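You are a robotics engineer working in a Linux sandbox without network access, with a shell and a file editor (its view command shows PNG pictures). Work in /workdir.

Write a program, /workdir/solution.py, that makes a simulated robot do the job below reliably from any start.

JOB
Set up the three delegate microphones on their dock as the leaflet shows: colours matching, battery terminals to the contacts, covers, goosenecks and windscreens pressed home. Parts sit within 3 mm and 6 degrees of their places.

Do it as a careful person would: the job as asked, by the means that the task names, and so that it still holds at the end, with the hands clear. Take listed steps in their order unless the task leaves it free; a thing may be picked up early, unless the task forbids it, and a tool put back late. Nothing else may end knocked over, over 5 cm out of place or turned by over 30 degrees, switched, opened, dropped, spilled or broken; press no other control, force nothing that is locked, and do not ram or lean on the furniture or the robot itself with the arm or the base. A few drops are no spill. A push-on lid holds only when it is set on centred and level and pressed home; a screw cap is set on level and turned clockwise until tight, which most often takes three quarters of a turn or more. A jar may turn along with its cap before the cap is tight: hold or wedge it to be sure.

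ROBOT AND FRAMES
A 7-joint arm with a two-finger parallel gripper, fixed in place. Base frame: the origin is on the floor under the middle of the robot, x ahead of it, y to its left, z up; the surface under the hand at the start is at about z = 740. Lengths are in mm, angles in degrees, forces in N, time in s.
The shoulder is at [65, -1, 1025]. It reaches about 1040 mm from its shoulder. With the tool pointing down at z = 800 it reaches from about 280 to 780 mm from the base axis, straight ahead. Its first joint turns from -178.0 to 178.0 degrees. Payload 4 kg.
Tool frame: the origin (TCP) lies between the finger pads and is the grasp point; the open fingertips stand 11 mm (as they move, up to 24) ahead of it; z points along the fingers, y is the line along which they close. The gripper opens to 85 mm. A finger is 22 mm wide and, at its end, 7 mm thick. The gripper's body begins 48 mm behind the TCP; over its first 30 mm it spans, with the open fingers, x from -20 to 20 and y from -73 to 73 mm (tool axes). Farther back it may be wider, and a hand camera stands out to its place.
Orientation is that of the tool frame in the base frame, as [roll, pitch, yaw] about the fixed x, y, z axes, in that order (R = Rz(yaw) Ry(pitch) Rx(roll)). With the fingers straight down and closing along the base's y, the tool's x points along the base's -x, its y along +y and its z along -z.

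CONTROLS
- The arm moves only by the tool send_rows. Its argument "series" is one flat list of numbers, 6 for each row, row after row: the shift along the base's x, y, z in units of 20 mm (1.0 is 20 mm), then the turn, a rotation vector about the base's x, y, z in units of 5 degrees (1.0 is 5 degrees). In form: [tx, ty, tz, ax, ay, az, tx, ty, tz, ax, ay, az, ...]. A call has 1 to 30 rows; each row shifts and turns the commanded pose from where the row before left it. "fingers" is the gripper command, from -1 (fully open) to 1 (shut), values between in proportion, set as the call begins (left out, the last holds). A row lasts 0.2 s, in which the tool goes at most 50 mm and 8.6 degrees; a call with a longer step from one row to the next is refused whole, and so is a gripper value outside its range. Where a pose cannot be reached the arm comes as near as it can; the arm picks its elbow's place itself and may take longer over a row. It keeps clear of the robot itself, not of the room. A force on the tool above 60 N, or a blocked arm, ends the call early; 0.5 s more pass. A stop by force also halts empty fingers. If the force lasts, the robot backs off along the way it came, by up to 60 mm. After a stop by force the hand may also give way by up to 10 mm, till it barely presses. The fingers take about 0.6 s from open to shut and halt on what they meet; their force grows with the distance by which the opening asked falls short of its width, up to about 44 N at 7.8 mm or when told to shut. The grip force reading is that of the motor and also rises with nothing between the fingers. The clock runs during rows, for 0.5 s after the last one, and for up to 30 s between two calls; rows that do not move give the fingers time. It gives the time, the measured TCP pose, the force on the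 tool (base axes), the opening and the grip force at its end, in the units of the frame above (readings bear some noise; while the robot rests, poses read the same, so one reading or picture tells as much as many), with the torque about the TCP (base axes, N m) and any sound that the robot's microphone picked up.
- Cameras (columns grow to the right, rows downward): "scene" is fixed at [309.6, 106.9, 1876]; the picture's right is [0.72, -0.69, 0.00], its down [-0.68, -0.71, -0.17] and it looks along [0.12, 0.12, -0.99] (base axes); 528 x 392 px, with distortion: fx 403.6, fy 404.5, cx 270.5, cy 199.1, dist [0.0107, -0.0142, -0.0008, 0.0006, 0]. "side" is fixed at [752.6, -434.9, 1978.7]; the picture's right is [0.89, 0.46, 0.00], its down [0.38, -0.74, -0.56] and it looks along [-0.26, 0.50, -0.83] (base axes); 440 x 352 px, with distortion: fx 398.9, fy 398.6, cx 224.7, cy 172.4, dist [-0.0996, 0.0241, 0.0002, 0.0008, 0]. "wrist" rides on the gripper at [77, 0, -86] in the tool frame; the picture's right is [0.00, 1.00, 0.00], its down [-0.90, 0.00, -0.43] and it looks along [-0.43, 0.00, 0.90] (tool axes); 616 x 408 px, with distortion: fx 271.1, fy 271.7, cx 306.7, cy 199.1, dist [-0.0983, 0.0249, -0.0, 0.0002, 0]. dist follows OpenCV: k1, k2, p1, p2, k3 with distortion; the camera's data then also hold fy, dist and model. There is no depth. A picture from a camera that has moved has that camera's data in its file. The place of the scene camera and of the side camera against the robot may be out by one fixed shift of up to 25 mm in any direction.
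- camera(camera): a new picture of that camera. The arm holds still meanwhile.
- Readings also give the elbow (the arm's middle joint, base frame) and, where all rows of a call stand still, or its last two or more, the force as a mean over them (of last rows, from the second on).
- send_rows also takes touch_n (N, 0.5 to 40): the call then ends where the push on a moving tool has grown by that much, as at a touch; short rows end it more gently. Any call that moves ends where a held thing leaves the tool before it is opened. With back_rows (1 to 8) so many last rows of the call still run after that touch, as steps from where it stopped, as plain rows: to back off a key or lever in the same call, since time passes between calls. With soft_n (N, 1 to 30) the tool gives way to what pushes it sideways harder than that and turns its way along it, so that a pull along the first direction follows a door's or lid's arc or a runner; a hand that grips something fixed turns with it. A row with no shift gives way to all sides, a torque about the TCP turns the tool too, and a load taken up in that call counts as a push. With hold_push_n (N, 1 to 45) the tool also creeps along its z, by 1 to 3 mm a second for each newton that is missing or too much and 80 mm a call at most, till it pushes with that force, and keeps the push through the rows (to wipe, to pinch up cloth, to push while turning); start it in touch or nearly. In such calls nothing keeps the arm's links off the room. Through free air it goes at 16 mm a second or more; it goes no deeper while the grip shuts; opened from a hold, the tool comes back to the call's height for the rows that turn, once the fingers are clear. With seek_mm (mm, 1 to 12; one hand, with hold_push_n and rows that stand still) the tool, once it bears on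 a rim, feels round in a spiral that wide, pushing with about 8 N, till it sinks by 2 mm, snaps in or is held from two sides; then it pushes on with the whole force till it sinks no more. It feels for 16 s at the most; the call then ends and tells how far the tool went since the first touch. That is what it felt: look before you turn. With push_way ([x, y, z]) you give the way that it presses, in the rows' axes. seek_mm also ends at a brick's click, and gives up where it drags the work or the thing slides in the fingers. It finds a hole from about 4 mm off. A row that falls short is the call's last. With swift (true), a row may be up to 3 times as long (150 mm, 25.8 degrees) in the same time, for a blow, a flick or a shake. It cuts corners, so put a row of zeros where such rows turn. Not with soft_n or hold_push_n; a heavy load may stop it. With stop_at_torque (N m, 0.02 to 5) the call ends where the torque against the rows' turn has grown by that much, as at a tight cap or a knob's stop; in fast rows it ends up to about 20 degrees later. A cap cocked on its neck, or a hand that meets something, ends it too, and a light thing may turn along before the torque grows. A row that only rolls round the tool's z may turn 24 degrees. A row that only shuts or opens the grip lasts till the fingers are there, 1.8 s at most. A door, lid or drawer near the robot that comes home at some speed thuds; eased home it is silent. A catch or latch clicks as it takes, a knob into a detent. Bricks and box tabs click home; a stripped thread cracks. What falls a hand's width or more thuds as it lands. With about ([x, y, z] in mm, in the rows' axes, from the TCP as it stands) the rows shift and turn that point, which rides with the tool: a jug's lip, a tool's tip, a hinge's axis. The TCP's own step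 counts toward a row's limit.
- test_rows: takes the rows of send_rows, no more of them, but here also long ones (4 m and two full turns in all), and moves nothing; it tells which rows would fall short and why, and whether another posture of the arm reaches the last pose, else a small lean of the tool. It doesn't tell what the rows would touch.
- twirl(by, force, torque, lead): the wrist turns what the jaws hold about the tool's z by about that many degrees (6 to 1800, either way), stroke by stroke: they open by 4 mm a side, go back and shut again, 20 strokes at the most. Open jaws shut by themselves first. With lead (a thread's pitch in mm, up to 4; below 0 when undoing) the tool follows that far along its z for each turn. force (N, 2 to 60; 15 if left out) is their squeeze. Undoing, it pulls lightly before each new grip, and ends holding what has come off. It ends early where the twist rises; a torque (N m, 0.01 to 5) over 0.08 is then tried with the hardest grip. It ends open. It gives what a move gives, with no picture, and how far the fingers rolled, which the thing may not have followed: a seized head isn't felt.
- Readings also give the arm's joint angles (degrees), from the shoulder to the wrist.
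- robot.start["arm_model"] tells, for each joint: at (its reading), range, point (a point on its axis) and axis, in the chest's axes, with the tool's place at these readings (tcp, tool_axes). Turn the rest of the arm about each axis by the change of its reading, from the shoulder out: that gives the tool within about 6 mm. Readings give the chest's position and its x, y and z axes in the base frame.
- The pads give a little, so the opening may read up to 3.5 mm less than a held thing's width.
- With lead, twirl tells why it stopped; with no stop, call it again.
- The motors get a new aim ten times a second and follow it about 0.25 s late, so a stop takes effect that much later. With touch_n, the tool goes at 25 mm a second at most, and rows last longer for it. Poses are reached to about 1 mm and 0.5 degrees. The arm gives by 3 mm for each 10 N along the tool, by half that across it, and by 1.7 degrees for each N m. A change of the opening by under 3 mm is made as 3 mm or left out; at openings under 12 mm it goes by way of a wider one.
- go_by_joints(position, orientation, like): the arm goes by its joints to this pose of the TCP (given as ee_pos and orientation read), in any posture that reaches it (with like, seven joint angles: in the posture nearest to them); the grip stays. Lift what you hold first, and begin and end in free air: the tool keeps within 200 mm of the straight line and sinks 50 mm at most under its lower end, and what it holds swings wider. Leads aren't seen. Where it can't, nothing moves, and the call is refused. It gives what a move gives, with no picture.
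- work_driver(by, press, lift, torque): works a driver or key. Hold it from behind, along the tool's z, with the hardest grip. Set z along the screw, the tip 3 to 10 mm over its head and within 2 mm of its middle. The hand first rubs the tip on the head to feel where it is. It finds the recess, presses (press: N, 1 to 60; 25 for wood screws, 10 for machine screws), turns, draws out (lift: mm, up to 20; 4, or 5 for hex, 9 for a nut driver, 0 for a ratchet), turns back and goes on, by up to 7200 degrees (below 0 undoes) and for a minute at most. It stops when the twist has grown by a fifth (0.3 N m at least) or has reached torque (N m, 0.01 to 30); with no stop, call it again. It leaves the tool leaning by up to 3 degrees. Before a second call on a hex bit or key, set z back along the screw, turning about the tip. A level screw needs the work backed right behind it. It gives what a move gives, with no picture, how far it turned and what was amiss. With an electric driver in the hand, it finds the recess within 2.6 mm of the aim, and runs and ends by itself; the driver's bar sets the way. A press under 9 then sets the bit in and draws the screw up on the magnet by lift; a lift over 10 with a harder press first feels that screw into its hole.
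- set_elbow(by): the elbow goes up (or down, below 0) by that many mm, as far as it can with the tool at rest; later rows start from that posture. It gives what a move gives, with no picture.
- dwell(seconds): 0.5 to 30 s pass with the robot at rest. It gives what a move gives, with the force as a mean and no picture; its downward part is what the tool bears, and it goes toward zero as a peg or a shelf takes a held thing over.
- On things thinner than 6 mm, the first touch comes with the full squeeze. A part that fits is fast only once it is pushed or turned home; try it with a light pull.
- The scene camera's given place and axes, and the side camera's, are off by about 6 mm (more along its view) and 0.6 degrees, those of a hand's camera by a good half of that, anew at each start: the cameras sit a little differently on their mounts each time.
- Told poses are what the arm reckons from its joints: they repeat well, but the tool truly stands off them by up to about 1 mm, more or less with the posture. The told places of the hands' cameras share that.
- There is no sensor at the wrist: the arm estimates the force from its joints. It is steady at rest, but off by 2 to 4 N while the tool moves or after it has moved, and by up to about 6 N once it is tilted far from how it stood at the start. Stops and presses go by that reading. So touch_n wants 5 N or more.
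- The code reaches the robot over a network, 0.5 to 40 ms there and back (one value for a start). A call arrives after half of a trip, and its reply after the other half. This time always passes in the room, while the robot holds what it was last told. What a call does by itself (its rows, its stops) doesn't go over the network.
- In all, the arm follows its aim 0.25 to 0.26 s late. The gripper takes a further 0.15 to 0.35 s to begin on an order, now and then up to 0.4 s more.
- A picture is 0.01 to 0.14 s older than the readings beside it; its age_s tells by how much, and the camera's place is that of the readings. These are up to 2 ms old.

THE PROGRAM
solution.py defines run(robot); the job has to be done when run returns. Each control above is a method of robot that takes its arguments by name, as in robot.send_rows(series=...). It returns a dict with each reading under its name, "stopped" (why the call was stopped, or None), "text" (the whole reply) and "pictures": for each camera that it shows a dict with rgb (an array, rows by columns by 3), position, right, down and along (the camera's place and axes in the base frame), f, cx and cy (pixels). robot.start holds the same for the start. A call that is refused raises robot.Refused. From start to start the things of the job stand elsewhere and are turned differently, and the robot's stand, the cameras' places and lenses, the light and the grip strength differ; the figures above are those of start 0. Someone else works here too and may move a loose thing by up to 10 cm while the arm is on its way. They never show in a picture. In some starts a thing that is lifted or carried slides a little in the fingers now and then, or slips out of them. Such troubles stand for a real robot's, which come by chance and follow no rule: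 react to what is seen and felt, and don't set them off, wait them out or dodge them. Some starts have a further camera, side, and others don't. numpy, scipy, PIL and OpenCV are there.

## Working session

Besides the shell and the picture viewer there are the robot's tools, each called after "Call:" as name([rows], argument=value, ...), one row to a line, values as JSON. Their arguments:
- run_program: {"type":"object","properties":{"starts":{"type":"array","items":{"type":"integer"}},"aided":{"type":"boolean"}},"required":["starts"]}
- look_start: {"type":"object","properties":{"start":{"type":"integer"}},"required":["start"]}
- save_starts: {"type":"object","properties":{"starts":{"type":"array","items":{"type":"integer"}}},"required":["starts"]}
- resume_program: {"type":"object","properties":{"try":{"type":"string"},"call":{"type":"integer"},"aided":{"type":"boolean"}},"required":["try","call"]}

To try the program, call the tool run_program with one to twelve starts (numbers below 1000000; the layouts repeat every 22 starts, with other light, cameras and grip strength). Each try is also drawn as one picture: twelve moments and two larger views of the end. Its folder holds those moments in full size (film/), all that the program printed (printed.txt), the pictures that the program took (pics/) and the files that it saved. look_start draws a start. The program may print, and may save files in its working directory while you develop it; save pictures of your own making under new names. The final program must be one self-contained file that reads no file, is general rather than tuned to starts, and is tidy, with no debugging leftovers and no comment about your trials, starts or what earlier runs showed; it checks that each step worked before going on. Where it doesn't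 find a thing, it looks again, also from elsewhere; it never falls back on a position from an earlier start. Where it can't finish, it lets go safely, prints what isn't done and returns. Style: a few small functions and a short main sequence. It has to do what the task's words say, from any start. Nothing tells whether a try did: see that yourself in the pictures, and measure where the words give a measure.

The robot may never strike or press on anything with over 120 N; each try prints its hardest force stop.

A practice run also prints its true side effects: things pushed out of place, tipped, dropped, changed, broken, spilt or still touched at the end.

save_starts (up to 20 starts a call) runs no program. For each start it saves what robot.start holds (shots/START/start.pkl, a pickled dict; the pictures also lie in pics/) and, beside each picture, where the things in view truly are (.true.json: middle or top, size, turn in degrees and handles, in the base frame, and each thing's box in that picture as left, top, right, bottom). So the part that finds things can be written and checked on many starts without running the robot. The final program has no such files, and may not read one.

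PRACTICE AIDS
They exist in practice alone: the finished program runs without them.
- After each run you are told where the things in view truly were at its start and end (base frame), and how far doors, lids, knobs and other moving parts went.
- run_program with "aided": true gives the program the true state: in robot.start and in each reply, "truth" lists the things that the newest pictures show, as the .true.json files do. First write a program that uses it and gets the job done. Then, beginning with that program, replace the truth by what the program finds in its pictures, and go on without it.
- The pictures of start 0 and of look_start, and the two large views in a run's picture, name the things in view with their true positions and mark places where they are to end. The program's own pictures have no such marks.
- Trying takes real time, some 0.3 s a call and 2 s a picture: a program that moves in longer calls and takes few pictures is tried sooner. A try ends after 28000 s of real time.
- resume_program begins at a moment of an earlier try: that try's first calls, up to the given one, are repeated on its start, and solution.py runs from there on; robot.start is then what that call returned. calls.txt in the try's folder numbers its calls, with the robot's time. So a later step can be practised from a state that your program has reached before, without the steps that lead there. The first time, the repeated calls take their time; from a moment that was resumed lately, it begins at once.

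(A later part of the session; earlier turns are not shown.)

```bash
cd /workdir; cat src/e_plan.py src/f_grasp.py
```

```text
# ---------------------------------------------------------------- reach and room

SHOULDER, UPPER_ARM, FOREARM, HAND = np.array([60.0, 0.0, 1025.0]), 420.8, 314.4, 309.5
NEAREST, FARTHEST, WIDEST = 252, 728, 105
EYE, SIGHT = np.array([77, 0, -86]), np.array([-0.43, 0, 0.9])


def forearm_frame(azimuth, radius, height):
    """The frame at the wrist, with z along the forearm, when the elbow is up."""
    span = np.hypot(radius, height)
    bend = np.arccos(np.clip((span ** 2 + FOREARM ** 2 - UPPER_ARM ** 2) / (2 * span * FOREARM), -1, 1))
    pitch = 90 - np.degrees(np.arctan2(height, radius) - bend)
    return frame(*SHOULDER, yaw=azimuth) @ frame(radius, 0, height, pitch=pitch)


def posture(tool):
    """Azimuth, radius and height of the wrist about the shoulder, then the three angles of the wrist."""
    wrist = tool[:3, 3] - HAND * tool[:3, 2] - SHOULDER
    place = heading(wrist), np.hypot(*wrist[:2]), wrist[2]
    turn = forearm_frame(*place)[:3, :3].T @ tool[:3, :3]
    return np.array([*place, heading(turn[:, 2]), angle(turn[:, 2], [0, 0, 1]), heading(turn[2] * [1, -1, 0])])


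def tool_at(place):
    """The inverse of posture()."""
    return forearm_frame(*place[:3]) @ frame(pitch=place[4], yaw=place[3]) @ frame(z=HAND, yaw=place[5] + 180)


def strain(tool):
    """How awkward a tool pose is for the arm; infinite where it is out of reach."""
    _, radius, height, swing, bend, roll = posture(tool)
    span = np.hypot(radius, height)
    if not (NEAREST <= span <= FARTHEST and 8 < bend < 113 and abs(swing) < 140):
        return np.inf
    excess = np.array([(span - 690) / 25, (285 - span) / 20, (25 - bend) / 12, (bend - 98) / 10]).clip(0)
    return excess @ excess + (swing / 110) ** 2 + (roll / 145) ** 6


def within_reach(tool):
    """The pose shifted toward or away from the robot as far as it takes to reach it."""
    azimuth, radius, height = posture(tool)[:3]
    limits = np.sqrt(np.maximum(np.array([NEAREST + 1, FARTHEST - 1]) ** 2 - height ** 2, 0))
    return frame(*apply(frame(yaw=azimuth), [np.clip(radius, *limits) - radius, 0, 0])) @ tool


def is_workable(point):
    """Whether a point on the table is neither too far off, nor at the robot's foot or behind it."""
    offset = (point - SHOULDER)[:2]
    return 170 < norm(offset) < 1000 and abs(heading(offset)) < WIDEST + 5


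def hand_balls(opening):
    """The hand, its camera and the wrist as balls (x, y, z, radius) in the tool frame."""
    tip, gap = finger_reach(opening), opening / 2
    finger = [(x, gap + 3.5, tip - back, 3.5) for x in (-8, 0, 8) for back in (3, 9, 15)]
    finger += [(x, gap + radius, tip - back, radius) for x in (-4, 4) for back, radius in ((25, 7), (37, 9), (50, 13))]
    finger += [(0, 0.55 * gap + 31, -46, 17), (0, 53, -68, 20), (0, 20, -68, 20), (77, 24, -103, 22)]
    trunk = [(0, 0, -100, 40), (50, 0, -120, 25)] + [(0, 0, -back, 48) for back in range(145, 340, 45)]
    return np.array(finger + [(x, -y, z, radius) for x, y, z, radius in finger] + trunk)


def part_balls(part, in_hand):
    """A held part as points along its edges, in the tool frame."""
    points = part.shape.edges[:, 0]
    points = points[np.unique((points / 9).round(), axis=0, return_index=True)[1]]
    return np.c_[apply(in_hand, points), np.ones(len(points))]


def clearance(tools, balls, things, floor=TABLE):
    """The least gap that the balls keep to the things and to the floor level, over all the tool poses."""
    points = np.concatenate([apply(tool, balls[:, :3]) for tool in tools])
    radii = np.tile(balls[:, 3], len(tools))
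    gap = min(40, np.min(points[:, 2] - radii) - floor)
    for thing in things:
        near = norm(points - thing.centre, axis=1) - radii < norm(thing.shape.half) + gap
        if near.any():
            planes = thing.shape.bulk @ inv(thing.pose)
            gap = min(gap, np.min((points[near] @ planes[:, :3].T + planes[:, 3]).max(1) - radii[near]))
    return gap


def line_of(start, end, stride=15):
    """Poses along a straight move, without the first."""
    step = step_between(start, end)
    count = int(max(norm(step[:3]) / stride, norm(step[3:]) / 7.5)) + 1
    return [stepped(start, step * (i + 1) / count) for i in range(count)]


def route(start, goal, roll, balls, things):
    """The lowest clear way: up, round the robot and down. `roll` is the present angle of the last joint."""
    def way(height, bow):
        ends = [within_reach(raised(tool, max(0, height - tool[2, 3]))) for tool in (start, goal)]
        a, b = map(posture, ends)
        a[5] += 360 * round((roll - a[5]) / 360)
        count = int(np.max(np.abs(b - a) / [3, 25, 25, 7, 7, 7]) + abs(bow) / 12) + 1
        corners = [within_reach(raised(start, rise)) for rise in np.arange(0, ends[0][2, 3] - start[2, 3], 25)]
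        for share in np.r_[0, np.linspace(0, 1, count + 1), 1]:
            tool = tool_at(a + share * (b - a))
            tool[2, 3] = ends[0][2, 3] + share * (ends[1][2, 3] - ends[0][2, 3])
            aside = apply(frame(yaw=posture(tool)[0]), [bow * min(1, 5 * share, 5 - 5 * share), 0, 0])
            corners.append(within_reach(frame(*aside) @ tool))
        corners += [within_reach(raised(goal, rise)) for rise in np.arange(0, ends[1][2, 3] - goal[2, 3], 25)[::-1]]
        return corners + [goal]

    floor, options = TABLE + 38, []
    enough = min(14, clearance([start], balls, things) - 1, clearance([goal], balls, things) - 1)
    for height in np.arange(min(start[2, 3], goal[2, 3]), 1260, 25):
        for bow in (0, -60, 60):
            corners = way(height, bow)
            poses = [pose for a, b in zip(corners, corners[1:]) for pose in line_of(a, b)]
            afield = [p for p in poses if min(norm((p - end)[:2, 3]) for end in (start, goal)) > 30]
            gap = min(clearance(poses, balls, things), clearance(afield, balls, [], floor) if afield else 40)
            if gap >= enough:
                return corners
            options.append((gap, corners))
    gap, corners = max(options, key=lambda option: option[0])
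    if gap < 2:
        raise OutOfReach('there is no clear way')
    return corners


# ---------------------------------------------------------------- grasps

# A pinch closes along an axis of the part, about `centre`. The fingertips go below that by the first of
# `depths` that there is room for. A `final` pinch leaves the part free to go into its seat.
Pinch = namedtuple('Pinch', 'axis width centre depths final')
# A part sits at `seat` on its host, `sink` below the rim, and is past the rim once it is within `entered` of there.
# `spins` are the turns about z that look the same. `rests` are the (roll, pitch) at which it may be put down:
# the usual one, then those that serve to turn it over.
Fitting = namedtuple('Fitting', 'host seat sink entered snaps spins rests pinches')
ROUND = range(0, 360, 20)
FITTINGS = {
    'unit': Fitting('dock', frame(0, 4.5, 13.5), 9.5, 4, False, [0], [(0, 0), (90, 0), (-90, 0), (0, 45), (0, -45)], [
        Pinch(0, 58, (0, 2, 18), (4, -3), True), Pinch(2, 35.7, (0, 2, 18), (0, -10), False),
        Pinch(0, 58, (0, 30, 18), (4, -3), False), Pinch(0, 58, (0, -30, 18), (4, -3), False)]),
    'battery': Fitting('unit', frame(0, 2, 14.2), 21.5, 17, False, [0], [(0, 0), (0, 90), (0, -90)], [
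        Pinch(0, 26.4, (0, -1, 8.8), (1.5,), True), Pinch(1, 48, (0, 0, 8.8), (5, 0), False),
        *(Pinch(axis, width, (0, y, 8.8), (4, -2), False)
          for axis, width in ((0, 26.4), (2, 17.6)) for y in (-16, -2, 12))]),
    'cover': Fitting('unit', frame(0, 2, 32), 4, 6, True, [0, 180], [(0, 0), (0, 55), (0, -55), (55, 0), (-55, 0)], [
        Pinch(0, 8, (0, 0, 9), (3.8,), True), Pinch(0, 50, (0, 0, 1.8), (8, 3), False),
        Pinch(1, 61, (0, 0, 1.8), (8, 3), False), Pinch(2, 3.5, (19, 0, 1.8), (6,), False),
        Pinch(2, 3.5, (-19, 0, 1.8), (6,), False), Pinch(2, 3.5, (0, 25, 1.8), (5,), False),
        Pinch(2, 3.5, (0, -25, 1.8), (5,), False)]),
    'gooseneck': Fitting('unit', frame(0, 52, 21), 16, 12, True, ROUND, [(0, 90)], [
        Pinch(1, 9.7, (0, 0, 153), (10.5, 4, 1.5), True), Pinch(1, 17.6, (0, 0, 36), (6, 2), True),
        *(Pinch(1, 7.8, (0, 0, z), (6, 3, 1.5), True) for z in (72, 91, 110)),
        Pinch(1, 12, (0, 0, 10), (6, 3), False)]),
    'windscreen': Fitting('gooseneck', frame(z=141), 24, 19, True, ROUND, [(0, 90), (0, 0)], [
        Pinch(1, 26, (0, 0, 18.5), (10.5, 5), True), Pinch(2, 37, (0, 0, 18.5), (9, 4), False)]),
    'plate': Fitting('unit', frame(0, -60.2, 22.2), 13.5, 10, False, [0, 180], [(90, 0), (-90, 0)], [
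        Pinch(1, 3, (0, 0, 32), (12, 2), True), Pinch(0, 48, (0, 0, 32), (6, 2), True),
        Pinch(0, 48, (0, 0, 14), (6, 2), False), Pinch(2, 44.2, (0, 0, 22), (6, 2), False),
        Pinch(1, 3, (0, 0, 10), (10, 2), False)]),
}
TILTS = (0, 10, -10, 20, -20, 32, -32, 45, -45, 57, -57, 68, -68)
Grasp = namedtuple('Grasp', 'cost pinch opening tool in_hand')
Move = namedtuple('Move', 'cost grasp target host')
NO_MOVE = Move(np.inf, None, None, None)


def seats(part):
    """The poses at which a part is home. A plate that comes out of the rack keeps facing forward."""
    fitting = FITTINGS[part.kind]
    bay = frame(x=BAYS[part.colour] if part.kind == 'unit' else 0)
    spins = [0] if part.kind == 'plate' and part.origin is None else fitting.spins
    return [part.host.pose @ bay @ fitting.seat @ frame(yaw=spin) for spin in spins]


def seat_under(part):
    """The seat that the part has entered, if any."""
    for seat in seats(part):
        step = step_between(seat, part.pose)
        aligned = norm(step[:2]) < 3 and norm(step[3:5]) < 15 and abs(step[5]) < 11
        if aligned and abs(step[2]) < FITTINGS[part.kind].entered:
            return seat
    return None


def resting(thing, attitude=np.eye(4)):
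    """The pose of a thing that lies on the table in some attitude, with its centre over the origin."""
    x, y, _ = apply(attitude, thing.shape.centre)
    return frame(-x, -y, TABLE - apply(attitude, thing.shape.corners)[:, 2].min()) @ attitude


def rests(part):
    return [resting(part, frame(roll=roll, pitch=pitch)) for roll, pitch in FITTINGS[part.kind].rests]


def attitudes(part):
    """Leans that, with every heading, cover all the ways in which a part may lie."""
    if FITTINGS[part.kind].spins is ROUND:
        return [frame(pitch=pitch) for pitch in np.arange(0, 181, 7.5 if part.kind == 'gooseneck' else 15)]
    return [frame(roll=roll, pitch=pitch) for pitch in range(-90, 91, 30)
            for roll in (range(0, 360, 30) if abs(pitch) < 90 else [0])]


def spun(part, pose, rolls):
    """The poses that a round part may be said to have; when it lies, its y axis is off level by the rolls."""
    if FITTINGS[part.kind].spins is not ROUND:
        return [pose]
    if abs(pose[2, 2]) > 0.9:
        return [pose @ frame(yaw=spin) for spin in ROUND[:len(ROUND) // 2]]
    return [pose @ frame(yaw=heading(-pose[2, :2]) + roll) for roll in rolls]


def squared(in_hand, pinch):
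    """The pose in the hand once the closing pads have lined the part up and centred it."""
    axis = in_hand[:3, pinch.axis] * np.sign(in_hand[1, pinch.axis])
    centre = apply(in_hand, pinch.centre)
    turn = np.degrees(np.cross(axis, [0, 1, 0]))
    return stepped(frame(*centre), [0, -centre[1], 0, *turn]) @ frame(*-centre) @ in_hand


def approach(tool):
    """Where the hand waits and looks before it goes down to a grasp."""
    return within_reach(raised(tool @ frame(z=-20), 45))


def tilted(upright, pinch, tilt, depth, room):
    """A tool pose tilted about the line of the pinch, and how far the fingertips then reach past its centre.

    Where there is little room below, the part is taken with the lowest corner of the pads.
    """
    sine, cosine = abs(np.sin(np.radians(tilt))), np.cos(np.radians(tilt))
    edge = 11 if depth < room or room > 22 * sine else room / (2 * sine)
    ahead = (min(depth, room) - edge * sine) / cosine
    tool = upright @ frame(pitch=tilt) @ frame(x=np.sign(tilt) * (11 - edge), z=ahead - finger_reach(pinch.width))
    return tool, ahead


def beneath(part, pose, things):
    """The things that are no higher than the underside of a part."""
    floor = apply(pose, part.shape.corners)[:, 2].min()
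    return [thing for thing in things if apply(thing.pose, thing.shape.corners)[:, 2].max() < floor + 3]


def fitted(part, pose, pinch, tool, things):
    """The opening with which the hand can come down to a grasp and its cost, or None if there is no room."""
    x, y, z = apply(inv(tool) @ pose, part.shape.edges[:, 0]).T
    if np.any((np.abs(x) < 11) & (z < finger_reach(pinch.width)) & (np.abs(y) > pinch.width / 2 + 1)):
        return None  # the pads would meet a wider piece first
    below, shut = beneath(part, pose, things), hand_balls(pinch.width)
    if (clearance([tool], shut, below) < -1.5 or clearance([tool], shut[shut[:, 2] < -30], below) < 3
            or clearance([part.pose @ inv(pose) @ tool], shut[shut[:, 2] < -30], [part], -np.inf) < 2):
        return None
    for play, room in ((20, 1.5), (10, 1.5), (6, 0)):
        opening = min(85, pinch.width + play)
        gap = clearance(line_of(approach(tool), tool, 8), hand_balls(opening), besides(things, *below), -np.inf)
        if gap > room and clearance([tool], hand_balls(opening), below) > -1.5:
            return opening, max(0, 12 - gap) / 6 + 20 / play - 1 + 6 * (room == 0)
    return None


def grasps(part, pose, pinch, things, rolls=(0,)):
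    """The ways to pinch the part at a pose that are within reach and leave room for the fingers."""
    floor = apply(pose, part.shape.corners)[:, 2].min()
    for own, flip, tilt in itertools.product(spun(part, pose, rolls), (1, -1), TILTS):
        across, centre = flip * own[:3, pinch.axis], apply(own, pinch.centre)
        if abs(across[2]) > 0.75:
            continue
        lever = norm((centre - apply(own, part.shape.centre))[:2])
        upright = frame(*centre, roll=180 - np.degrees(np.arcsin(across[2])), yaw=heading(across) + 90)
        for depth in pinch.depths:
            tool, ahead = tilted(upright, pinch, tilt, depth, centre[2] - floor - 0.5)
            cost = (max(strain(tool), strain(raised(tool, 25))) + abs(tilt) / 20 + 4 * abs(across[2])
                    + max(0, -ahead) / 2 + (pinch.depths[0] - depth) / 4 + lever / 40
                    + 5 * sum(norm(step_between(tool, failed)) < 25 for failed in part.failed_grasps))
            if cost < np.inf and ahead > -9 and (room := fitted(part, own, pinch, tool, things)):
                yield Grasp(cost + room[1], pinch, room[0], tool, squared(inv(tool) @ own, pinch))
                break


def hides_seat(part, tool, seat):
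    """Whether a seat can't be seen from the hand that is about to bring the part there."""
    if part.kind == 'windscreen':
        return tool[2, 0] > 0  # from above, the windscreen covers the microphone
    x, _, z = apply(inv(raised(tool, 6)), seat[:3, 3]) - EYE
    return part.kind == 'gooseneck' and not -6 < heading([z, -x]) < 45


def moves(part, choices, targets, things, host=None):
    """The grasps among the choices that also serve to put the part down at a target, roughly the best first."""
    sink, options, ready = FITTINGS[part.kind].sink if host else 0, [], []
    for grasp, target in itertools.product(choices, targets):
        tool = target @ inv(grasp.in_hand)
        lean = angle(tool[:3, 2], [0, 0, -1])
        if lean > 105 or (host and lean > 35 and part.kind in ('unit', 'battery', 'cover')):
            continue
        cost = grasp.cost + max(strain(tool), strain(raised(tool, sink + 20))) + lean / 30
        if cost < np.inf:
            options.append(Move(cost + 4 * bool(host and hides_seat(part, tool, target)), grasp, target, host))
    for move in sorted(options, key=lambda move: move.cost):
        while ready and ready[0].cost <= move.cost:
            yield ready.pop(0)
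        tool, balls = move.target @ inv(move.grasp.in_hand), hand_balls(move.grasp.pinch.width + 8)
        if clearance([tool], balls, []) < -1.5 or clearance([tool], balls[balls[:, 2] < -30], []) < 3:
            continue
        gap = min(clearance(line_of(raised(tool, sink + 50), tool), balls, besides(things, host), -np.inf),
                  clearance([raised(tool, sink + 6)], balls, [host] if host else [], -np.inf) + 6)
        if gap > 2:
            ready = sorted(ready + [move._replace(cost=move.cost + max(0, 15 - gap) / 5)], key=lambda move: move.cost)
    yield from ready


def free_spots(part, things):
    """A few handy places with room for the part, within the area in which things were found lying."""
    area = ConvexHull([thing.found_at[:2] for thing in things]).equations
    ball, others, rated = np.array([[0, 0, TABLE + 10, norm(part.shape.half)]]), besides(things, part), []
    for spot in np.mgrid[-200:800:25, -800:800:25].reshape(2, -1).T:
        inside = -np.max(area[:, :2] @ spot + area[:, 2])
        if inside > 0 and (room := clearance([frame(*spot)], ball, others, -np.inf)) > -0.3 * ball[0, 3]:
            awkward = abs(norm(spot - SHOULDER[:2]) - 480) / 6
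            rated.append((room - awkward - max(0, ball[0, 3] + 20 - inside), spot))
    spots = []
    for _, spot in best_first(rated):
        if all(norm(spot - other) > 100 for other in spots):
            spots.append(spot)
    return spots[:4]


def stages(part, things):
    """Poses at which the part could be put down on the table; one that has fallen over may also stay so."""
    fallen = part.pose[2, 2] < 0.5 and FITTINGS[part.kind].spins is not ROUND
    poses = [frame(*spot, yaw=yaw) @ rest for spot in free_spots(part, things)
             for rest in rests(part) + [resting(part, part.pose)] * int(fallen) for yaw in range(0, 360, 30)]
    balls = part_balls(part, np.eye(4))
    return [pose for pose in poses if clearance([pose], balls, besides(things, part), -np.inf) > 12]


def plan(part, things):
    """How to get the part to its seat or, if that is too awkward, to a place from which it is easier."""
    others, pinches, rack = besides(things, part), FITTINGS[part.kind].pinches, things[2]

    def direct(pose):
        choices = [grasp for pinch in pinches if pinch.final for grasp in grasps(part, pose, pinch, others)]
        home = next(moves(part, choices, seats(part), others, part.host), NO_MOVE)
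        if part.kind == 'plate' and home.cost > 6 and abs(pose[2, 2]) < 0.9:  # the rack serves to stand it up
            slots = [rack.pose @ part.slot @ frame(yaw=spin) for spin in (0, 180)]
            return min(home, next(moves(part, choices, slots, others, rack), NO_MOVE), key=lambda move: move.cost)
        return home

    best, seen = direct(part.pose), set()
    if best.cost > 8:
        choices = [grasp for pinch in pinches for grasp in grasps(part, part.pose, pinch, others, range(-45, 46, 15))]
        for move in moves(part, sorted(choices, key=lambda grasp: grasp.cost)[:60], stages(part, things), others):
            if move.cost + 6 > best.cost:
                break
            if id(move.target) not in seen:
                seen.add(id(move.target))
                onward = min(direct(move.target).cost, 20 + angle(move.target[:3, 2], [0, 0, 1]) / 9)
                best = min(best, move._replace(cost=move.cost + onward + 2), key=lambda option: option.cost)
    return best


def touches(point, things):
    """Poses at which the shut fingers bear on a point from above, each with a rating, the best first."""
    rated = []
    for yaw, tilt in itertools.product(range(0, 360, 15), (0, 25, -25)):
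        tool = frame(*point, roll=180, yaw=yaw) @ frame(pitch=tilt) @ frame(x=11 * np.sign(tilt), z=-finger_reach(0))
        cost = strain(raised(tool, 35)) + strain(tool) + abs(tilt) / 4
        rated.append((clearance([tool], hand_balls(0), things) / 5 - cost, tool))
    return best_first(rated)


def plan_drag(part, things):
    """Where to bear on a part that the fingers can't get round, and the shift that drags it into the open."""
    others, body, fingers = besides(things, part), part_balls(part, np.eye(4)), hand_balls(0)
    walls = besides(others, *beneath(part, part.pose, others))
    tight = min(0, clearance([part.pose], body, walls, -np.inf)) - 3
    x, y, _ = apply(part.pose, part.shape.mark) if part.kind == 'gooseneck' else part.centre
    tools = touches([x, y, apply(part.pose, part.shape.corners)[:, 2].max()], others)
    for length in (20, 45, 90, 160):
        shifts = [frame(*apply(frame(yaw=way), [length, 0, 0])) for way in np.arange(0, 360, 7.5)]
        rated = [(clearance([shift @ part.pose], body, walls, -np.inf), shift) for shift in shifts
                 if clearance(line_of(part.pose, shift @ part.pose, 8), body, walls, -np.inf) > tight]
        for _, shift in best_first(rated)[:10]:
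            clear = (tool for rating, tool in tools if rating - strain(shift @ tool) > -np.inf
                     and clearance([raised(tool, 30), tool] + line_of(tool, shift @ tool), fingers, walls) > 1)
            if (tool := next(clear, None)) is not None and any(
                    any(grasps(part, shift @ part.pose, pinch, others)) for pinch in FITTINGS[part.kind].pinches):
                return tool, shift
    raise Trouble('there is no way to take it')
```

```bash
cd /workdir; cat src/g_arm.py src/h_survey.py
```

```text
# ---------------------------------------------------------------- the arm

class Arm:
    """Moves along poses, grips, listens and looks. `held` is the part in the fingers, at the pose `in_hand`."""

    def __init__(self, robot):
        self.robot, self.state = robot, robot.start
        self.held, self.in_hand, self.snapped = None, None, False

    @property
    def pose(self):
        return frame(*self.state['ee_pos'], *self.state['orientation'])

    @property
    def opening(self):
        return self.state['gripper_width']

    @property
    def balls(self):
        """The hand with its load."""
        balls = hand_balls(self.opening)
        return np.r_[balls, part_balls(self.held, self.in_hand)] if self.held else balls

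    @property
    def edge_on(self):
        """Whether the load is a flat part held by its faces, which the camera hardly sees."""
        return self.held is not None and self.opening < 5

    def is_at(self, tool):
        return norm(step_between(self.pose, tool)) < 3

    def hold(self, part, in_hand):
        self.held, self.in_hand, part.pose = part, in_hand, self.pose @ in_hand

    def send(self, steps, **options):
        """Run rows of shifts and turns; False if they were stopped."""
        series = np.array(steps) / [20, 20, 20, 5, 5, 5]
        self.state = self.robot.send_rows(series=series.ravel().tolist(), **options)
        self.snapped |= 'snap' in str(self.state.get('heard'))
        if self.held:
            self.hold(self.held, self.in_hand)
            if self.opening < 1:
                self.held = None
            if not self.held or 'left the tool' in str(self.state['stopped']):
                raise Trouble('it slipped in the fingers')
        return not self.state['stopped']

    def follow(self, poses, stride=36, **options):
        """Move through the poses, in rows of a given length; False if something stopped the move."""
        steps = []
        for start, end in zip([self.pose] + poses, poses):
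            step = step_between(start, end)
            count = int(max(norm(step[:3]) / stride, norm(step[3:]) / 7.5)) + 1
            steps += [step / count] * count
        return all(self.send(steps[first:first + 30], **options) for first in range(0, len(steps), 30))

    def rise(self, height):
        self.follow([within_reach(raised(self.pose, height))], stride=15)

    def mind_posture(self):
        """Keep the elbow up; if the shoulder faces away from the hand, turn it round high over the table."""
        if abs(self.state['joint angles'][2]) > 35:
            self.state = self.robot.set_elbow(by=200)
        azimuth = float(posture(self.pose)[0])
        if abs(self.state['joint angles'][0] - azimuth) > 80:
            self.rise(max(0, 1180 - self.pose[2, 3]))
            azimuth = min(max(azimuth, -60), 60)
            place = apply(frame(*SHOULDER[:2], yaw=azimuth), [460, 0, 1180])
            self.state = self.robot.go_by_joints(position=place.tolist(), orientation=[180, 0, azimuth],
                                                 like=[azimuth, 22, 0, 60, 0, 95, 0])

    def travel(self, goal, things):
        """Go to a pose by a way that keeps the hand and its load clear of the things."""
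        for _ in range(3):
            way = route(self.pose, goal, -self.state['joint angles'][6], self.balls, besides(things, self.held))
            if not self.follow(way) or norm(self.state['force']) > (22 if self.is_at(goal) else 11):
                raise Trouble('the hand met something on its way')
            self.mind_posture()
            if self.is_at(goal):
                return
        raise OutOfReach('a place is out of reach')

    def bring(self, pose):
        """Lower the held part to a pose, and again till it is there, for the joints stick a little."""
        tool = pose @ inv(self.in_hand)
        for _ in range(5):
            miss = step_between(self.held.pose, pose)
            if norm(miss[:2]) < 0.35 and abs(miss[2]) < 1.5 and norm(miss[3:]) < 0.7:
                return
            if norm(miss[3:]) < 0.7:
                tool = frame(*miss[:3]) @ self.pose
            self.follow([raised(tool, 6), raised(tool, 6), tool], stride=8)

    def feel_down(self, depth):
        """Go down gently; True if that ended in a touch."""
        return not self.follow([raised(self.pose, -depth)], stride=1.5 if depth < 40 else 4, touch_n=8)

    def seek(self):
        """Feel round on a rim for the opening; gives how far the hand sank."""
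        height = self.pose[2, 3]
        self.send([np.zeros(6)] * 2, hold_push_n=9, seek_mm=5, push_way=[0, 0, -1])
        return height - self.pose[2, 3]

    def press(self):
        """Push down harder and harder till a snap is heard, then ease off."""
        aim = self.pose[2, 3]
        for _ in range(24):
            if self.snapped or self.state['force'][2] > 49:
                break
            aim -= 1.8
            if not self.send([[0, 0, -0.9, 0, 0, 0]] * 2):
                aim = self.pose[2, 3]
                break
        self.send([[0, 0, max(0, self.pose[2, 3] - aim - 1) / 4, 0, 0, 0]] * 4)
        return self.snapped

    def grip(self, opening):
        self.send([np.zeros(6)], fingers=float(np.clip(1 - 2 * opening / 85, -1, 1)))

    def grip_lightly(self, opening):
        """Close on foam; the fingers stop a little off at times, and then they try again."""
        for _ in range(4):
            self.grip(opening)
            if abs(self.opening - opening) < 0.7:
                return
            self.grip(opening + 8)
        self.grip(opening)

    def release(self, play):
        """Open the fingers a little and draw them back."""
        self.held = None
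        self.grip(self.opening + play)
        back = within_reach(self.pose @ frame(z=-25))
        self.follow([back, within_reach(raised(back, 40))], stride=15)

    def look(self):
        return View(self.robot.camera(camera='wrist')['pictures']['wrist'], self.pose, self.opening)


# ---------------------------------------------------------------- looking about

FAIR_LIKENESS = {'leaflet': 0.15, 'windscreen': 0.5}
# Places on its host where a part may come to lie, and where its colour does not give it away.
PERCHES = dict.fromkeys(('cover', 'plate'), [(0, y, 42) for y in (-55, -20, 15, 50)]) | {'windscreen': [(0, 0, 175)]}


def look_from(arm, tool, things):
    """A picture from a pose, or from as near to it as the arm gets."""
    with suppress(OutOfReach):
        arm.travel(tool, things)
    view = arm.look()
    if arm.held:
        view.hand += [planes @ inv(arm.in_hand) for planes in arm.held.shape.solids]
    return view


def sweep(arm, things, azimuths, side):
    """Pictures of the table from high up, with the camera to one side of the hand."""
    if heading(arm.pose[:3, 3] - SHOULDER) > np.mean(azimuths):
        azimuths = azimuths[::-1]
    outlook = frame(460, 0, 1130, roll=180, yaw=90 * side) @ frame(pitch=15)
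    return [look_from(arm, frame(*SHOULDER[:2], yaw=azimuth) @ outlook, things) for azimuth in azimuths]


def look_at(arm, point, things, distance, sides=((110, 0), (0, 20), (-110, 0))):
    """Pictures of a point from several sides, each given by the twist and the tilt of the hand."""
    views = []
    for twist, tilt in sorted(sides, reverse=bool(arm.state['joint angles'][6] > 0)):
        facing = frame(*point, roll=180, yaw=heading(point - SHOULDER) + twist) @ frame(pitch=tilt)
        for away in range(distance, 600, 30):
            tool = within_reach(facing @ frame(*-(EYE + away * SIGHT)))
            if clearance([tool], arm.balls, besides(things, arm.held)) > 35:
                break
        views.append(look_from(arm, tool, things))
    return views


def spot(thing, views, things):
    """Find a thing that lies on the table in its usual way; True if it shows clearly."""
    rest = rests(thing)[0] if thing.host else resting(thing)
    others = besides(things, thing)
    rated = [(likeness(thing.shape, views, found.pose, others) * (0.6 + 0.4 * found.support), found.pose)
             for found in search(thing, views, others, rest) if found.score]
    for score, pose in best_first(rated)[:1]:
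        if score > FAIR_LIKENESS.get(thing.kind, 0.25):
            thing.pose = pose
    return thing.pose is not None


def survey(arm, things):
    """Find everything, with more pictures if need be, and calibrate the camera on the dock."""
    dock, rack = things[0], things[2]
    racked = [thing for thing in things if thing.kind in RACK_SEATS]
    arm.grip(85)
    arm.rise(max(0, 1130 - arm.pose[2, 3]))
    arm.mind_posture()
    side, views = np.sign(arm.state['joint angles'][6] or 1), []
    for azimuths in (np.linspace(-55, 85, 6), np.linspace(-90, WIDEST, 8), np.linspace(-75, 95, 7)):
        views += sweep(arm, things, azimuths, side)
        side = -side
        if dock.pose is None and spot(dock, views, things):
            close = look_at(arm, dock.centre + [0, 0, 60], things, 280)
            views += close
            if calibrate(dock, close) < 0.6:
                View.mount, dock.pose = np.eye(4), None
        if dock.pose is not None:
            for thing in things:
                if thing.pose is None and thing is rack:
                    spot_rack(rack, racked, views, besides(things))
                elif thing.pose is None and thing not in racked:
                    spot(thing, views, things)
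        if len(besides(things)) == len(things):
            for thing in things:
                thing.found_at = thing.centre
            return
    raise Trouble('not found: ' + ', '.join(str(thing) for thing in things if thing.pose is None))


def settle(part, pose, views, things):
    """Take it that a part is at a pose."""
    part.pose, part.lost = pose, False
    if part.kind == 'battery':
        part.pose = right_side_up(part, views, around(part, things))


def recognise(part, views, things):
    """Refine the pose of a part from close by; False if it isn't there any more."""
    guesses = [part.pose]
    if part.kind == 'windscreen' and abs(part.pose[2, 2]) < 0.5:
        guesses.append(frame(*part.centre, yaw=180) @ frame(*-part.centre) @ part.pose)
    found = best_first(match(part.shape, views, guess, FLAT, around(part, things), 7) for guess in guesses)[0]
    if found.support > 0.55:
        settle(part, found.pose, views, things)
    return found.support > 0.55


def convincing(found):
    return found.score > 0.45 and found.support > 0.55


def track(stand, views, things):
    """Find the dock or the rack again, for it may have been moved, and with it the parts that sit in it."""
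    group = [stand] + [part for part in things
                       if (part.done if stand.kind == 'dock' else part.slot is not None and part.origin is None)]
    whole, others = copy.copy(stand), [thing for thing in besides(things, *group) if not thing.lost]
    whole.shape = Shape([(apply(inv(stand.pose) @ thing.pose, points), paint)
                         for thing in group for points, paint in thing.pieces])
    found = [match(whole.shape, views, stand.pose, FLAT, others)] + search(whole, views, others, resting(whole))
    best = best_first(f for f in found if norm(step_between(stand.pose, f.pose)) < 160)[0]
    if best.score > 0.3:
        shift = best.pose @ inv(stand.pose)
        for thing in group:
            thing.pose = shift @ thing.pose


def candidates(part, views, things):
    """All matches of a part that may lie anywhere and anyhow, the best first."""
    others, fitting, seat = around(part, things), FITTINGS[part.kind], seats(part)[0]
    found = [flat._replace(score=1.1 * flat.score) for flat in search(part, views, others, rests(part)[0])]
    found += [match(part.shape, views, guess, FREE, others)
              for guess in (part.pose, part.origin, seat, raised(seat, fitting.sink / 2)) if guess is not None]
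    for place in sightings(part, views, others):
        found += hunt(part.shape, views, others, place, attitudes(part))
        if max(f.score for f in found) > 0.9:
            break
    if part.kind in PERCHES and not any(map(convincing, found)):
        for place in apply(part.host.pose, PERCHES[part.kind]):
            found += hunt(part.perched, views, others, place, attitudes(part))
    best = best_first(found)[0]
    if fitting.spins is not ROUND and 0.3 < best.score < 1:
        found += look_alikes(part, views, others, best.pose)
    return best_first(found)


def relocate(arm, part, things):
    """Look for a part where it was last, then wherever it seems to show, then all over the table."""
    leads, visited, sides = [np.r_[part.centre[:2], TABLE + 30]], [], [1, -1]
    if part.kind == 'windscreen' and norm(part.pose[:3, 3] - seats(part)[0][:3, 3]) < 50:
        leads.insert(0, part.centre)
    while len(visited) < 8 and (leads or sides):
        lead = leads.pop(0) if leads else None
        if lead is None:
            views = sweep(arm, things, np.linspace(-70, 100, 8), sides.pop())
        else:
            visited.append(lead)
            views = look_at(arm, lead, things, 230 + int(1.5 * norm(part.shape.half)))
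            for stand in (things[0], things[2]):
                if norm((stand.centre - lead)[:2]) < 150:
                    track(stand, views, things)
        found = [f for f in candidates(part, views, things) if f.score > 0.25 and is_workable(f.pose[:3, 3])]
        places = [apply(f.pose, part.shape.centre) for f in found]
        if found and convincing(found[0]) and lead is not None and norm((places[0] - lead) * [1, 1, 0.6]) < 100:
            settle(part, found[0].pose, views, things)
            check_neighbours(part, views, things)
            return True
        leads = [place for place in places if all(norm(place - old) > 60 for old in visited + leads)][:1] + leads
    return False


def check_neighbours(part, views, things):
    """Find again the loose parts near a part, for they may have been pushed."""
    for other in besides(things, part):
        near = norm(other.centre - part.centre) < 130
        if near and other.host and not other.done and not recognise(other, views, things):
            found = candidates(other, views, things)[0]
            if convincing(found):
                settle(other, found.pose, views, things)
```

```bash
cd /workdir; cat src/i_job.py; cat dev/wrap.py; cat dev/w1.py; cat dev/w2.py; cat dev/w3.py
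```

```text
# ---------------------------------------------------------------- the job

def drag(arm, part, things):
    tool, shift = plan_drag(part, things)
    arm.grip(0)
    arm.travel(raised(tool, 30), things)
    if arm.feel_down(38):
        arm.follow([shift @ arm.pose], stride=4, touch_n=20)
        part.pose = shift @ part.pose
    arm.rise(45)


def take(arm, part, things, sure):
    """Plan a move, check the part's place from close by and pick it up; gives the move."""
    for _ in range(4):
        move, expected = plan(part, things), part.pose
        if move is NO_MOVE:
            drag(arm, part, things)
            raise Trouble('it had to be dragged into the open')
        arm.grip(move.grasp.opening)
        arm.travel(approach(move.grasp.tool), things)
        if not recognise(part, [arm.look()], things) and not sure:
            raise Trouble('it is not where it was')
        if norm(step_between(expected, part.pose)) < 8:
            break
    else:
        raise Trouble('it does not show clearly')
    tool, pinch = part.pose @ inv(expected) @ move.grasp.tool, move.grasp.pinch
    part.origin = tool @ move.grasp.in_hand
    part.failed_grasps.append(tool)
    arm.follow([approach(tool)])
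    if not arm.follow([tool], stride=5, touch_n=10) and not arm.is_at(tool):
        raise Trouble('the fingers met something')
    in_hand = squared(inv(arm.pose) @ part.origin, pinch)
    if part.kind == 'windscreen':
        arm.grip_lightly(pinch.width - 26 + FOAM_GRIP)
    else:
        arm.grip(0)
    if abs(arm.opening - pinch.width) > 4 or arm.opening < 1:
        raise Trouble('the fingers did not close on it')
    part.failed_grasps.pop()
    arm.hold(part, in_hand)
    arm.rise(25)
    return move


def check_grip(arm, view, things):
    """Fit the held part anew, for it may have slid between the pads; False if it does not show there."""
    if arm.edge_on:
        return True
    part, pads, rated = arm.held, arm.pose @ frame(z=14), []
    others, spread = besides(things, part, part.host), (0.9, 0.6, 1, 0.4, 1, 0.4)
    ways = [np.array([0, 0, -1])] + [np.array([0, 0, 1])] * (part.kind == 'windscreen')
    former_down = -part.pose[:3, :3] @ part.origin[2, :3]
    if angle(former_down, ways[0]) > 20:
        ways.append(former_down)
    for shift in [np.zeros(3)] + [way * length for way in ways for length in (3, 6, 9, 12.5)]:
        guess = frame(*shift) @ part.pose
        pose, support = fit(part.gripped, [view], guess, spread, others, pads, (6, 4, 3, 2, 1.5, 1.5))
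        doubt = 0.05 * abs((inv(pads) @ pose @ inv(guess) @ pads)[0, 3]) + 0.07 * shift.any()
        rated.append((support + 0.5 * likeness(part.gripped, [view], pose, others) - doubt, pose))
    score, pose = best_first(rated)[0]
    if score > 0.42:
        arm.hold(part, inv(arm.pose) @ pose)
    return score > (0.42 if part.kind == 'windscreen' else 0.28)


def sight(arm, host, things):
    """Fit the held part and its host in one picture, so that the camera's errors cancel; False if the host is gone."""
    view = arm.look()
    if not check_grip(arm, view, things):
        raise Trouble('it does not show in the fingers')
    others, spread, axes = besides(things, host, host.host), (2, 2, 0.7, 0.2, 0.2, 1), None
    if host.kind == 'gooseneck':
        spread, axes = (0.7, 0.7, 0.5, 0.7, 0.7, 0.1), host.pose
    pose, support = fit(host.shape, [view], host.pose, spread, others, axes, (5, 3, 2, 1.5, 1.5))
    if support > 0.42:
        host.pose = pose
    return support > 0.42


def swivel(arm, view):
    """How far a held windscreen has swung about its dome, as a step of its mouth in base axes."""
    part, rated = arm.held, []
    dome = frame(*apply(part.pose, [0, 0, 24]))
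    for turn in np.outer(np.arange(-40, 41, 5), arm.pose[:3, 1]):
        pose = dome @ motion([0, 0, 0, *turn]) @ inv(dome) @ part.pose
        rated.append((likeness(part.gripped, [view], pose, []), pose))
    return step_between(part.pose, best_first(rated)[0][1])[:3]


def slip_on(arm, part, things):
    """Lower a windscreen over its microphone. It is held so lightly that only a picture tells if it was pushed back."""
    for _ in range(2):
        expected = part.pose[2, 3] - 9.5
        with suppress(Trouble):
            arm.feel_down(9.5)
        if not check_grip(arm, arm.look(), things):
            raise Trouble('it was pushed out of the fingers')
        if part.pose[2, 3] > expected + 3:
            return


def hover(arm, move, things):
    """Carry the held part to just over its seat, and go after the seat if that has been moved.

    Gives the seat in the frame of the host.
    """
    host, local, sink = move.host, inv(move.host.pose) @ move.target, FITTINGS[arm.held.kind].sink
    arm.travel(raised(move.target, sink + 20) @ inv(arm.in_hand), things)
    if not sight(arm, host, things):
        stand = host if host.kind == 'rack' else things[0]
        track(stand, look_at(arm, stand.centre, things, 320), things)
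        arm.travel(raised(host.pose @ local, sink + 20) @ inv(arm.in_hand), things)
        sight(arm, host, things)
    return local


def aside(count):
    """Where to try for the count-th time: twice in the middle, then ever farther out, as seeds stand in a sunflower."""
    return frame(*apply(frame(yaw=137.5 * count), [1.15 * np.sqrt(max(0, count - 1)), 0, 0]))


def lower(arm, part, seat, things):
    """Lower the held part into a seat; False if it stays on the rim or goes astray."""
    fitting = FITTINGS[part.kind]
    if part.kind == 'windscreen':
        slip_on(arm, part, things)
    else:
        arm.feel_down(part.pose[2, 3] - seat[2, 3] + 3)
    if part.kind == 'plate' and part.pose[2, 3] - seat[2, 3] > fitting.entered and arm.seek() > 6:
        return part.pose[2, 3] - seat[2, 3] > -4
    return part.pose[2, 3] - seat[2, 3] < fitting.entered


def insert(arm, part, move, things):
    """Carry the part to its seat and lower it in, trying a little to each side if it lands on the rim."""
    fitting, host, local = FITTINGS[part.kind], move.host, hover(arm, move, things)
    height = fitting.sink + (15 if arm.edge_on else 3)  # with room for a slide that can't be seen
    for count in {'windscreen': [part.insertions % 6], 'plate': (0, 3, 4)}.get(part.kind, range(10)):
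        arm.follow([raised(host.pose @ local, height + 3) @ inv(arm.in_hand)], stride=8)
        sight(arm, host, things)
        seat = host.pose @ local
        arm.bring(raised(seat @ aside(count), height))
        part.insertions += 1
        if lower(arm, part, seat, things) and (not fitting.snaps or part.kind == 'windscreen' or arm.press()):
            arm.release(5 if part.kind == 'battery' else 11)
            part.pose = seat
            return
        arm.rise(seat[2, 3] + height + 2 - part.pose[2, 3])
    raise Trouble('it does not go in')


def put_down(arm, pose, things):
    part = arm.held
    arm.travel(raised(pose, 22) @ inv(arm.in_hand), things)
    arm.feel_down(21 if part.kind == 'windscreen' else 24)
    arm.release(11)
    part.pose = pose


def free_hand(arm, things):
    """Put back what the fingers may still hold, and draw the hand clear."""
    if arm.held and arm.held.kind == 'windscreen' and not check_grip(arm, arm.look(), things):
        arm.held = None
    if arm.held:
        arm.rise(20)
        put_down(arm, arm.held.origin, things)
    else:
        arm.release(11)
    arm.grip(85)


def press_from_above(arm, part, things):
    """Press on the top of a seated part with the shut fingers; gives how far it then stands over its seat."""
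    rated = touches(apply(part.pose, [0, 0, 2 * part.shape.half[2]]), besides(things, part, part.host, part.host.host))
    tool = best_first((rating - norm(step_between(arm.pose, tool)[3:]) / 200, tool) for rating, tool in rated)[0][1]
    arm.grip(0)
    arm.travel(raised(tool, 30), things)
    arm.feel_down(36)
    if FITTINGS[part.kind].snaps and arm.pose[2, 3] > tool[2, 3] - 3.5:
        arm.press()
    height = arm.pose[2, 3] - tool[2, 3]
    arm.rise(45)
    return height


def lean_of(arm, plate, things):
    """How far a plate leans toward the back of its unit, going by three pictures of its face."""
    unit = plate.host
    across = (heading(unit.pose[:3, 1]) - heading(plate.centre - SHOULDER) + 90) % 180 - 90
    views = look_at(arm, plate.centre, things, 230, [(across + twist, 0) for twist in (-40, 0, 40)])
    unit.pose, _ = fit(unit.shape, views, unit.pose, (2, 2, 0.7, 0.2, 0.2, 1), besides(things, unit, unit.host))
    plate.pose, others, rated = seats(plate)[0], around(plate, things), []
    for guess in (plate.pose @ frame(roll=roll) for roll in range(-6, 7, 2)):
        pose, support = fit(plate.perched, views, guess, (1, 0.7, 0.4, 5, 0.5, 1), others, guess, (3, 2, 1.5, 1.5))
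        rated.append((support + likeness(plate.perched, views, pose, others), pose))
    score, pose = best_first(rated)[0]
    if score < 0.65:
        raise Trouble('it does not show in its slot')
    return 90 - angle(pose[:3, 2], plate.pose[:3, 1])


def nudge(arm, plate, side, stop, things):
    """Push the top of a plate from one side, till the finger is at `stop` from the middle of the slot."""
    choices = grasps(plate, plate.pose, FITTINGS['plate'].pinches[0], besides(things, plate))
    grasp = min(choices, key=lambda choice: choice.cost, default=None)
    if grasp is None:
        raise Trouble('there is no room beside it')
    arm.grip(grasp.opening)
    arm.travel(approach(grasp.tool), things)
    if arm.follow([grasp.tool], stride=5, touch_n=10):
        shift = (stop - side * arm.opening / 2) * plate.pose[:3, 1]
        arm.follow([frame(*shift) @ grasp.tool], stride=0.8, touch_n=10)
        arm.follow([grasp.tool], stride=3)
    arm.follow([approach(grasp.tool)], stride=15)


def stand_upright(arm, plate, things):
    """A plate has so much play in its slot that it may lean against one wall; nudge it till it doesn't."""
    middle = 0
    for count in range(8):
        lean = lean_of(arm, plate, things)
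        if abs(lean) < min(2 + count / 2, 4):
            return True
        side = np.sign(lean)
        if count:  # the last push ended too far to this side
            middle -= 0.6 * side
        nudge(arm, plate, side, middle + 3 * side - lean / 3.5, things)
    return False


def is_home(arm, part, things):
    """Make sure of a part that has entered its seat: by pictures, by its snap or by its height."""
    if part.kind == 'plate':
        return stand_upright(arm, part, things)
    if part.kind == 'unit':
        found = match(part.shape, [arm.look()], part.pose, (1.5,) * 6, around(part, things), 1)
        return found.support > 0.65 and norm(step_between(part.pose, found.pose)) < 3
    return arm.snapped or -3.5 < press_from_above(arm, part, things) < 2.8 or arm.snapped


def install(arm, part, things):
    """Get a part home; after any trouble, find it again and go on from where it lies."""
    part.done = tried_seat = False
    for _ in range(14):
        try:
            sure, arm.snapped = part.lost, False
            if part.lost:
                free_hand(arm, things)
                if not relocate(arm, part, things):
                    break
            seat = None if tried_seat else seat_under(part)
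            tried_seat = seat is not None
            if tried_seat:
                part.pose = seat
            else:
                move = take(arm, part, things, sure)
                if move.host:
                    insert(arm, part, move, things)
                else:
                    put_down(arm, move.target, things)
                if move.host is not part.host:
                    continue
            if not is_home(arm, part, things):
                raise Trouble('it is not home')
            part.done = True
            return
        except Trouble as trouble:
            print(f'{part}: {trouble}')
            part.lost = True
    raise Trouble(f'{part} could not be found or fitted')


def make_things():
    """The dock, the leaflet and the rack, then the parts in the order of the leaflet's steps."""
    things = {(kind, None): Thing(kind) for kind in ('dock', 'leaflet', 'rack')}
    for (kind, fitting), colour in itertools.product(FITTINGS.items(), COLOURS):
        things[kind, colour] = Thing(kind, colour, things[fitting.host, None if kind == 'unit' else colour])
    return list(things.values())


def run(robot):
    arm, things = Arm(robot), make_things()
    parts = [thing for thing in things if thing.host]
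    try:
        survey(arm, things)
        for part in parts:
            install(arm, part, things)
        for plate in parts[-3:-1]:  # fitting the later plates may have shaken these
            install(arm, plate, things)
    except (Trouble, robot.Refused) as trouble:
        print(f'Stopped: {trouble}')
        with suppress(Trouble, robot.Refused):
            free_hand(arm, things)
    with suppress(Trouble, robot.Refused):
        arm.rise(max(0, 1050 - arm.pose[2, 3]))
    missing = [str(part) for part in parts if not part.done]
    print('Not done: ' + ', '.join(missing) if missing else 'All three microphones are set up.')


# ======== development logging
import pickle, time, traceback, warnings; warnings.simplefilter('ignore', UserWarning)
_log = open('log.txt', 'w'); _n = [0, 0]; _arm = []; _things = []
np.set_printoptions(suppress=True, linewidth=250, precision=2)
def six(T): return np.round(np.r_[T[:3, 3], Rotation.from_matrix(T[:3, :3]).as_euler('xyz', degrees=True)], 1).tolist()
def log(*a): print(*a, file=_log, flush=True)
def _r(v, n=1): return np.round(np.array(v, float), n).tolist()
class Spy:
    def __init__(s, robot): s.robot = robot; s.start = robot.start; s.Refused = robot.Refused
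    def __getattr__(s, name):
        def call(**kw):
            st = getattr(s.robot, name)(**kw); _n[0] += 1
            if name == 'camera':
                d = dict(st['pictures'][kw['camera']]); a = _arm[0]; d['st'] = {k: v for k, v in a.state.items() if k not in ('pictures', 'truth')}
                d['mount'] = View.mount; d['things'] = [(t.kind, t.colour, t.pose, t.done) for t in _things]; d['held'] = a.held and (a.held.kind, a.held.colour); d['truth'] = st.get('truth')
                d['rgb'] = cv2.imencode('.png', d['rgb'])[1]
                _n[1] += 1; pickle.dump(d, open(f'v{_n[1]:03d}.pkl', 'wb')); log(f'  #{_n[0]} LOOK v{_n[1]}')
            else:
                rows = np.reshape(kw.pop('series', []), (-1, 6))
                log(f'  #{_n[0]} {name[:4]} n{len(rows)} d{_r(rows.sum(0)[:3] * 20)} {kw} t{st["t"]} p{st["ee_pos"]}{st["orientation"]} F{st["force"]} w{st["gripper_width"]}/{st["finger_force"]} q{np.round(st["joint angles"]).astype(int).tolist()}', (st['stopped'] or '')[:90], st.get('heard', ''))
            return st
        return call
def _wrap(name, before=None, after=None, owner=None):
    f = getattr(owner, name) if owner else globals()[name]
    def g(*a, **k):
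        if before: before(*a, **k)
        r = f(*a, **k)
        if after: after(r, *a, **k)
        return r
    setattr(owner, name, g) if owner else globals().__setitem__(name, g)
_depth = [0]
_wrap('__init__', after=lambda r, a, robot: _arm.append(a), owner=Arm)
_wrap('make_things', after=lambda r: _things.extend(r))
def _m(f): return '%.2f/%.2f %s' % (f.score, f.support, np.round(six(f.pose)).astype(int).tolist())
_wrap('search', after=lambda r, th, *a, **k: th.found_at is None and log('  SEARCH', th, [_m(f) for f in best_first(r)[:2]]))
_wrap('candidates', after=lambda r, th, *a: log('  CAND', th, [_m(f) for f in r[:3]], 'cpu %.0f' % time.process_time()))
_wrap('relocate', lambda a, p, t: log('RELOCATE', p, six(p.pose)), lambda r, a, p, t: log('  RELOCATED', r, six(p.pose)))
_last = {}
_wrap('match', after=lambda r, *a, **k: _last.update(match=r))
_wrap('recognise', lambda p, *a: _last.update(pose=p.pose), lambda r, p, *a: log('  RECOG', p, r, '%.2f' % _last['match'].support, 'moved', _r(step_between(_last['pose'], p.pose))))
_wrap('best_first', after=lambda r, *a: _last.update(best=r))
_wrap('check_grip', lambda a, *x: _last.update(pose=a.held.pose), lambda r, a, *x: a.edge_on or log('  GRIP', a.held, r, 'score %.2f sup %.2f' % (_last['best'][0][0], _last['best'][0][0]), 'moved', _r(step_between(_last['pose'], a.held.pose))))
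_wrap('sight', lambda a, h, t: _last.update(host=h.pose), lambda r, a, h, t: log('  HOST', r, 'moved', _r(step_between(_last['host'], h.pose))))
_wrap('track', lambda s, *a: _last.update(stand=s.pose), lambda r, s, *a: log('  TRACK', s, 'moved', _r(step_between(_last['stand'], s.pose))))
_wrap('plan_drag', after=lambda r, p, t: log('  DRAG', p, six(r[0]), _r(r[1][:2, 3])))
_wrap('press_from_above', after=lambda r, a, p, t: log('  HEIGHT', p, '%.1f' % r))
_wrap('is_home', after=lambda r, a, p, t: log('  HOME', p, r, '%.2f' % _last['match'].support if p.kind == 'unit' else ''))
_wrap('put_down', before=lambda a, pose, t: log('  PUTDOWN', a.held, six(pose)))
_wrap('calibrate', after=lambda r, d, v: log('CALIB %.2f' % r, six(View.mount), six(d.pose)))
_wrap('plan', after=lambda m, p, t: log('PLAN', p, 'NONE') if m is NO_MOVE else log('PLAN', p, 'cost %.1f' % m.cost, m.host or 'STAGE', 'axis', m.grasp.pinch.axis, m.grasp.pinch.centre, 'open', m.grasp.opening, 'tool', six(m.grasp.tool), '->', six(m.target @ inv(m.grasp.in_hand))))
_wrap('bring', after=lambda r, a, pose: log('  BROUGHT miss', _r(step_between(a.held.pose, pose), 2)), owner=Arm)
def _felt(r, a, *x, **k):
    if a.held and a.held.host: log('  FELT', a.held, r, 'off seat', _r(a.held.pose[:3, 3] - seats(a.held)[0][:3, 3]))
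_wrap('feel_down', after=_felt, owner=Arm)
_wrap('seek', after=lambda r, a: log('  SEEK %.1f' % r), owner=Arm)
_wrap('press', after=lambda r, a: log('  PRESSED', r), owner=Arm)
_wrap('install', before=lambda a, p, t: log('=====', p, 'call', _n[0], 'cpu %.0f' % time.process_time()))
_print = print
def print(*a, **k):
    _print(*a, **k)
    if 'file' not in k: log('!!!!', *a)
_run = run
def run(robot):
    try: _run(Spy(robot))
    except Exception: print(traceback.format_exc()[-1500:])
    pickle.dump([(t.kind, t.colour, t.pose, t.done) for t in _things], open('end.pkl', 'wb'))
_wrap('lean_of', after=lambda r, a, p, t: log('  LEAN', p, '%.1f' % r, 'scores', _r([x[0] for x in _last['best']], 2)))
exec(open('/workdir/dev/off.py').read())
import json
def P(path,w=85):
    d=json.load(open(path[:-4]+'.json')); d['rgb']=cv2.imread(path)[...,::-1].copy()
    v=View(d,None,w); v.tool=v.told@inv(MT); v.raw=d['rgb']; return v
def PS(folder,w=85): return {int(p.split('/')[-1][:3]):P(p,w) for p in sorted(glob.glob(folder+'/*wrist.png'))}
exec(open('/workdir/dev/w1.py').read())
vs=PS('/workdir/keep/p3316'); things=make_things(); dock=things[0]
views=[vs[k] for k in (7,9,12,14,17,19)]
for f in best_first(search(dock,views,[],resting(dock))): print('%.2f %.2f'%(f.score,f.support),six(f.pose),'like %.2f'%likeness(dock.shape,views,f.pose,[]))
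print(spot(dock,views,things),six(dock.pose))
close=[vs[k] for k in (22,24,28)]
ims=[draw(v,[(dock,dock.pose)],sc=1) for v in close]
print(calibrate(dock,close),six(View.mount),six(dock.pose))
ims+=[draw(v,[(dock,dock.pose)],sc=1) for v in close]
sheet(ims,3)
View.mount=np.eye(4); dock.pose=None
views+=close+[vs[k] for k in (32,34,37,39,42,44,47,49)]
for f in best_first(search(dock,views,[],resting(dock))): print('%.2f %.2f'%(f.score,f.support),six(f.pose),'like %.2f'%likeness(dock.shape,views,f.pose,[]))
exec(open('/workdir/dev/w1.py').read())
vs=PS('/workdir/keep/p3316'); things=make_things(); dock=things[0]
views=[vs[k] for k in (7,9,12,14,17,19)]
print(spot(dock,views,things),six(dock.pose))
close=[vs[k] for k in (22,24,28)]
for v in close:
    for f in best_first(search(dock,[v],[],resting(dock)))[:2]: print('%.2f %.2f'%(f.score,f.support),six(f.pose))
for i in range(4): print(calibrate(dock,close),six(View.mount),six(dock.pose))
```

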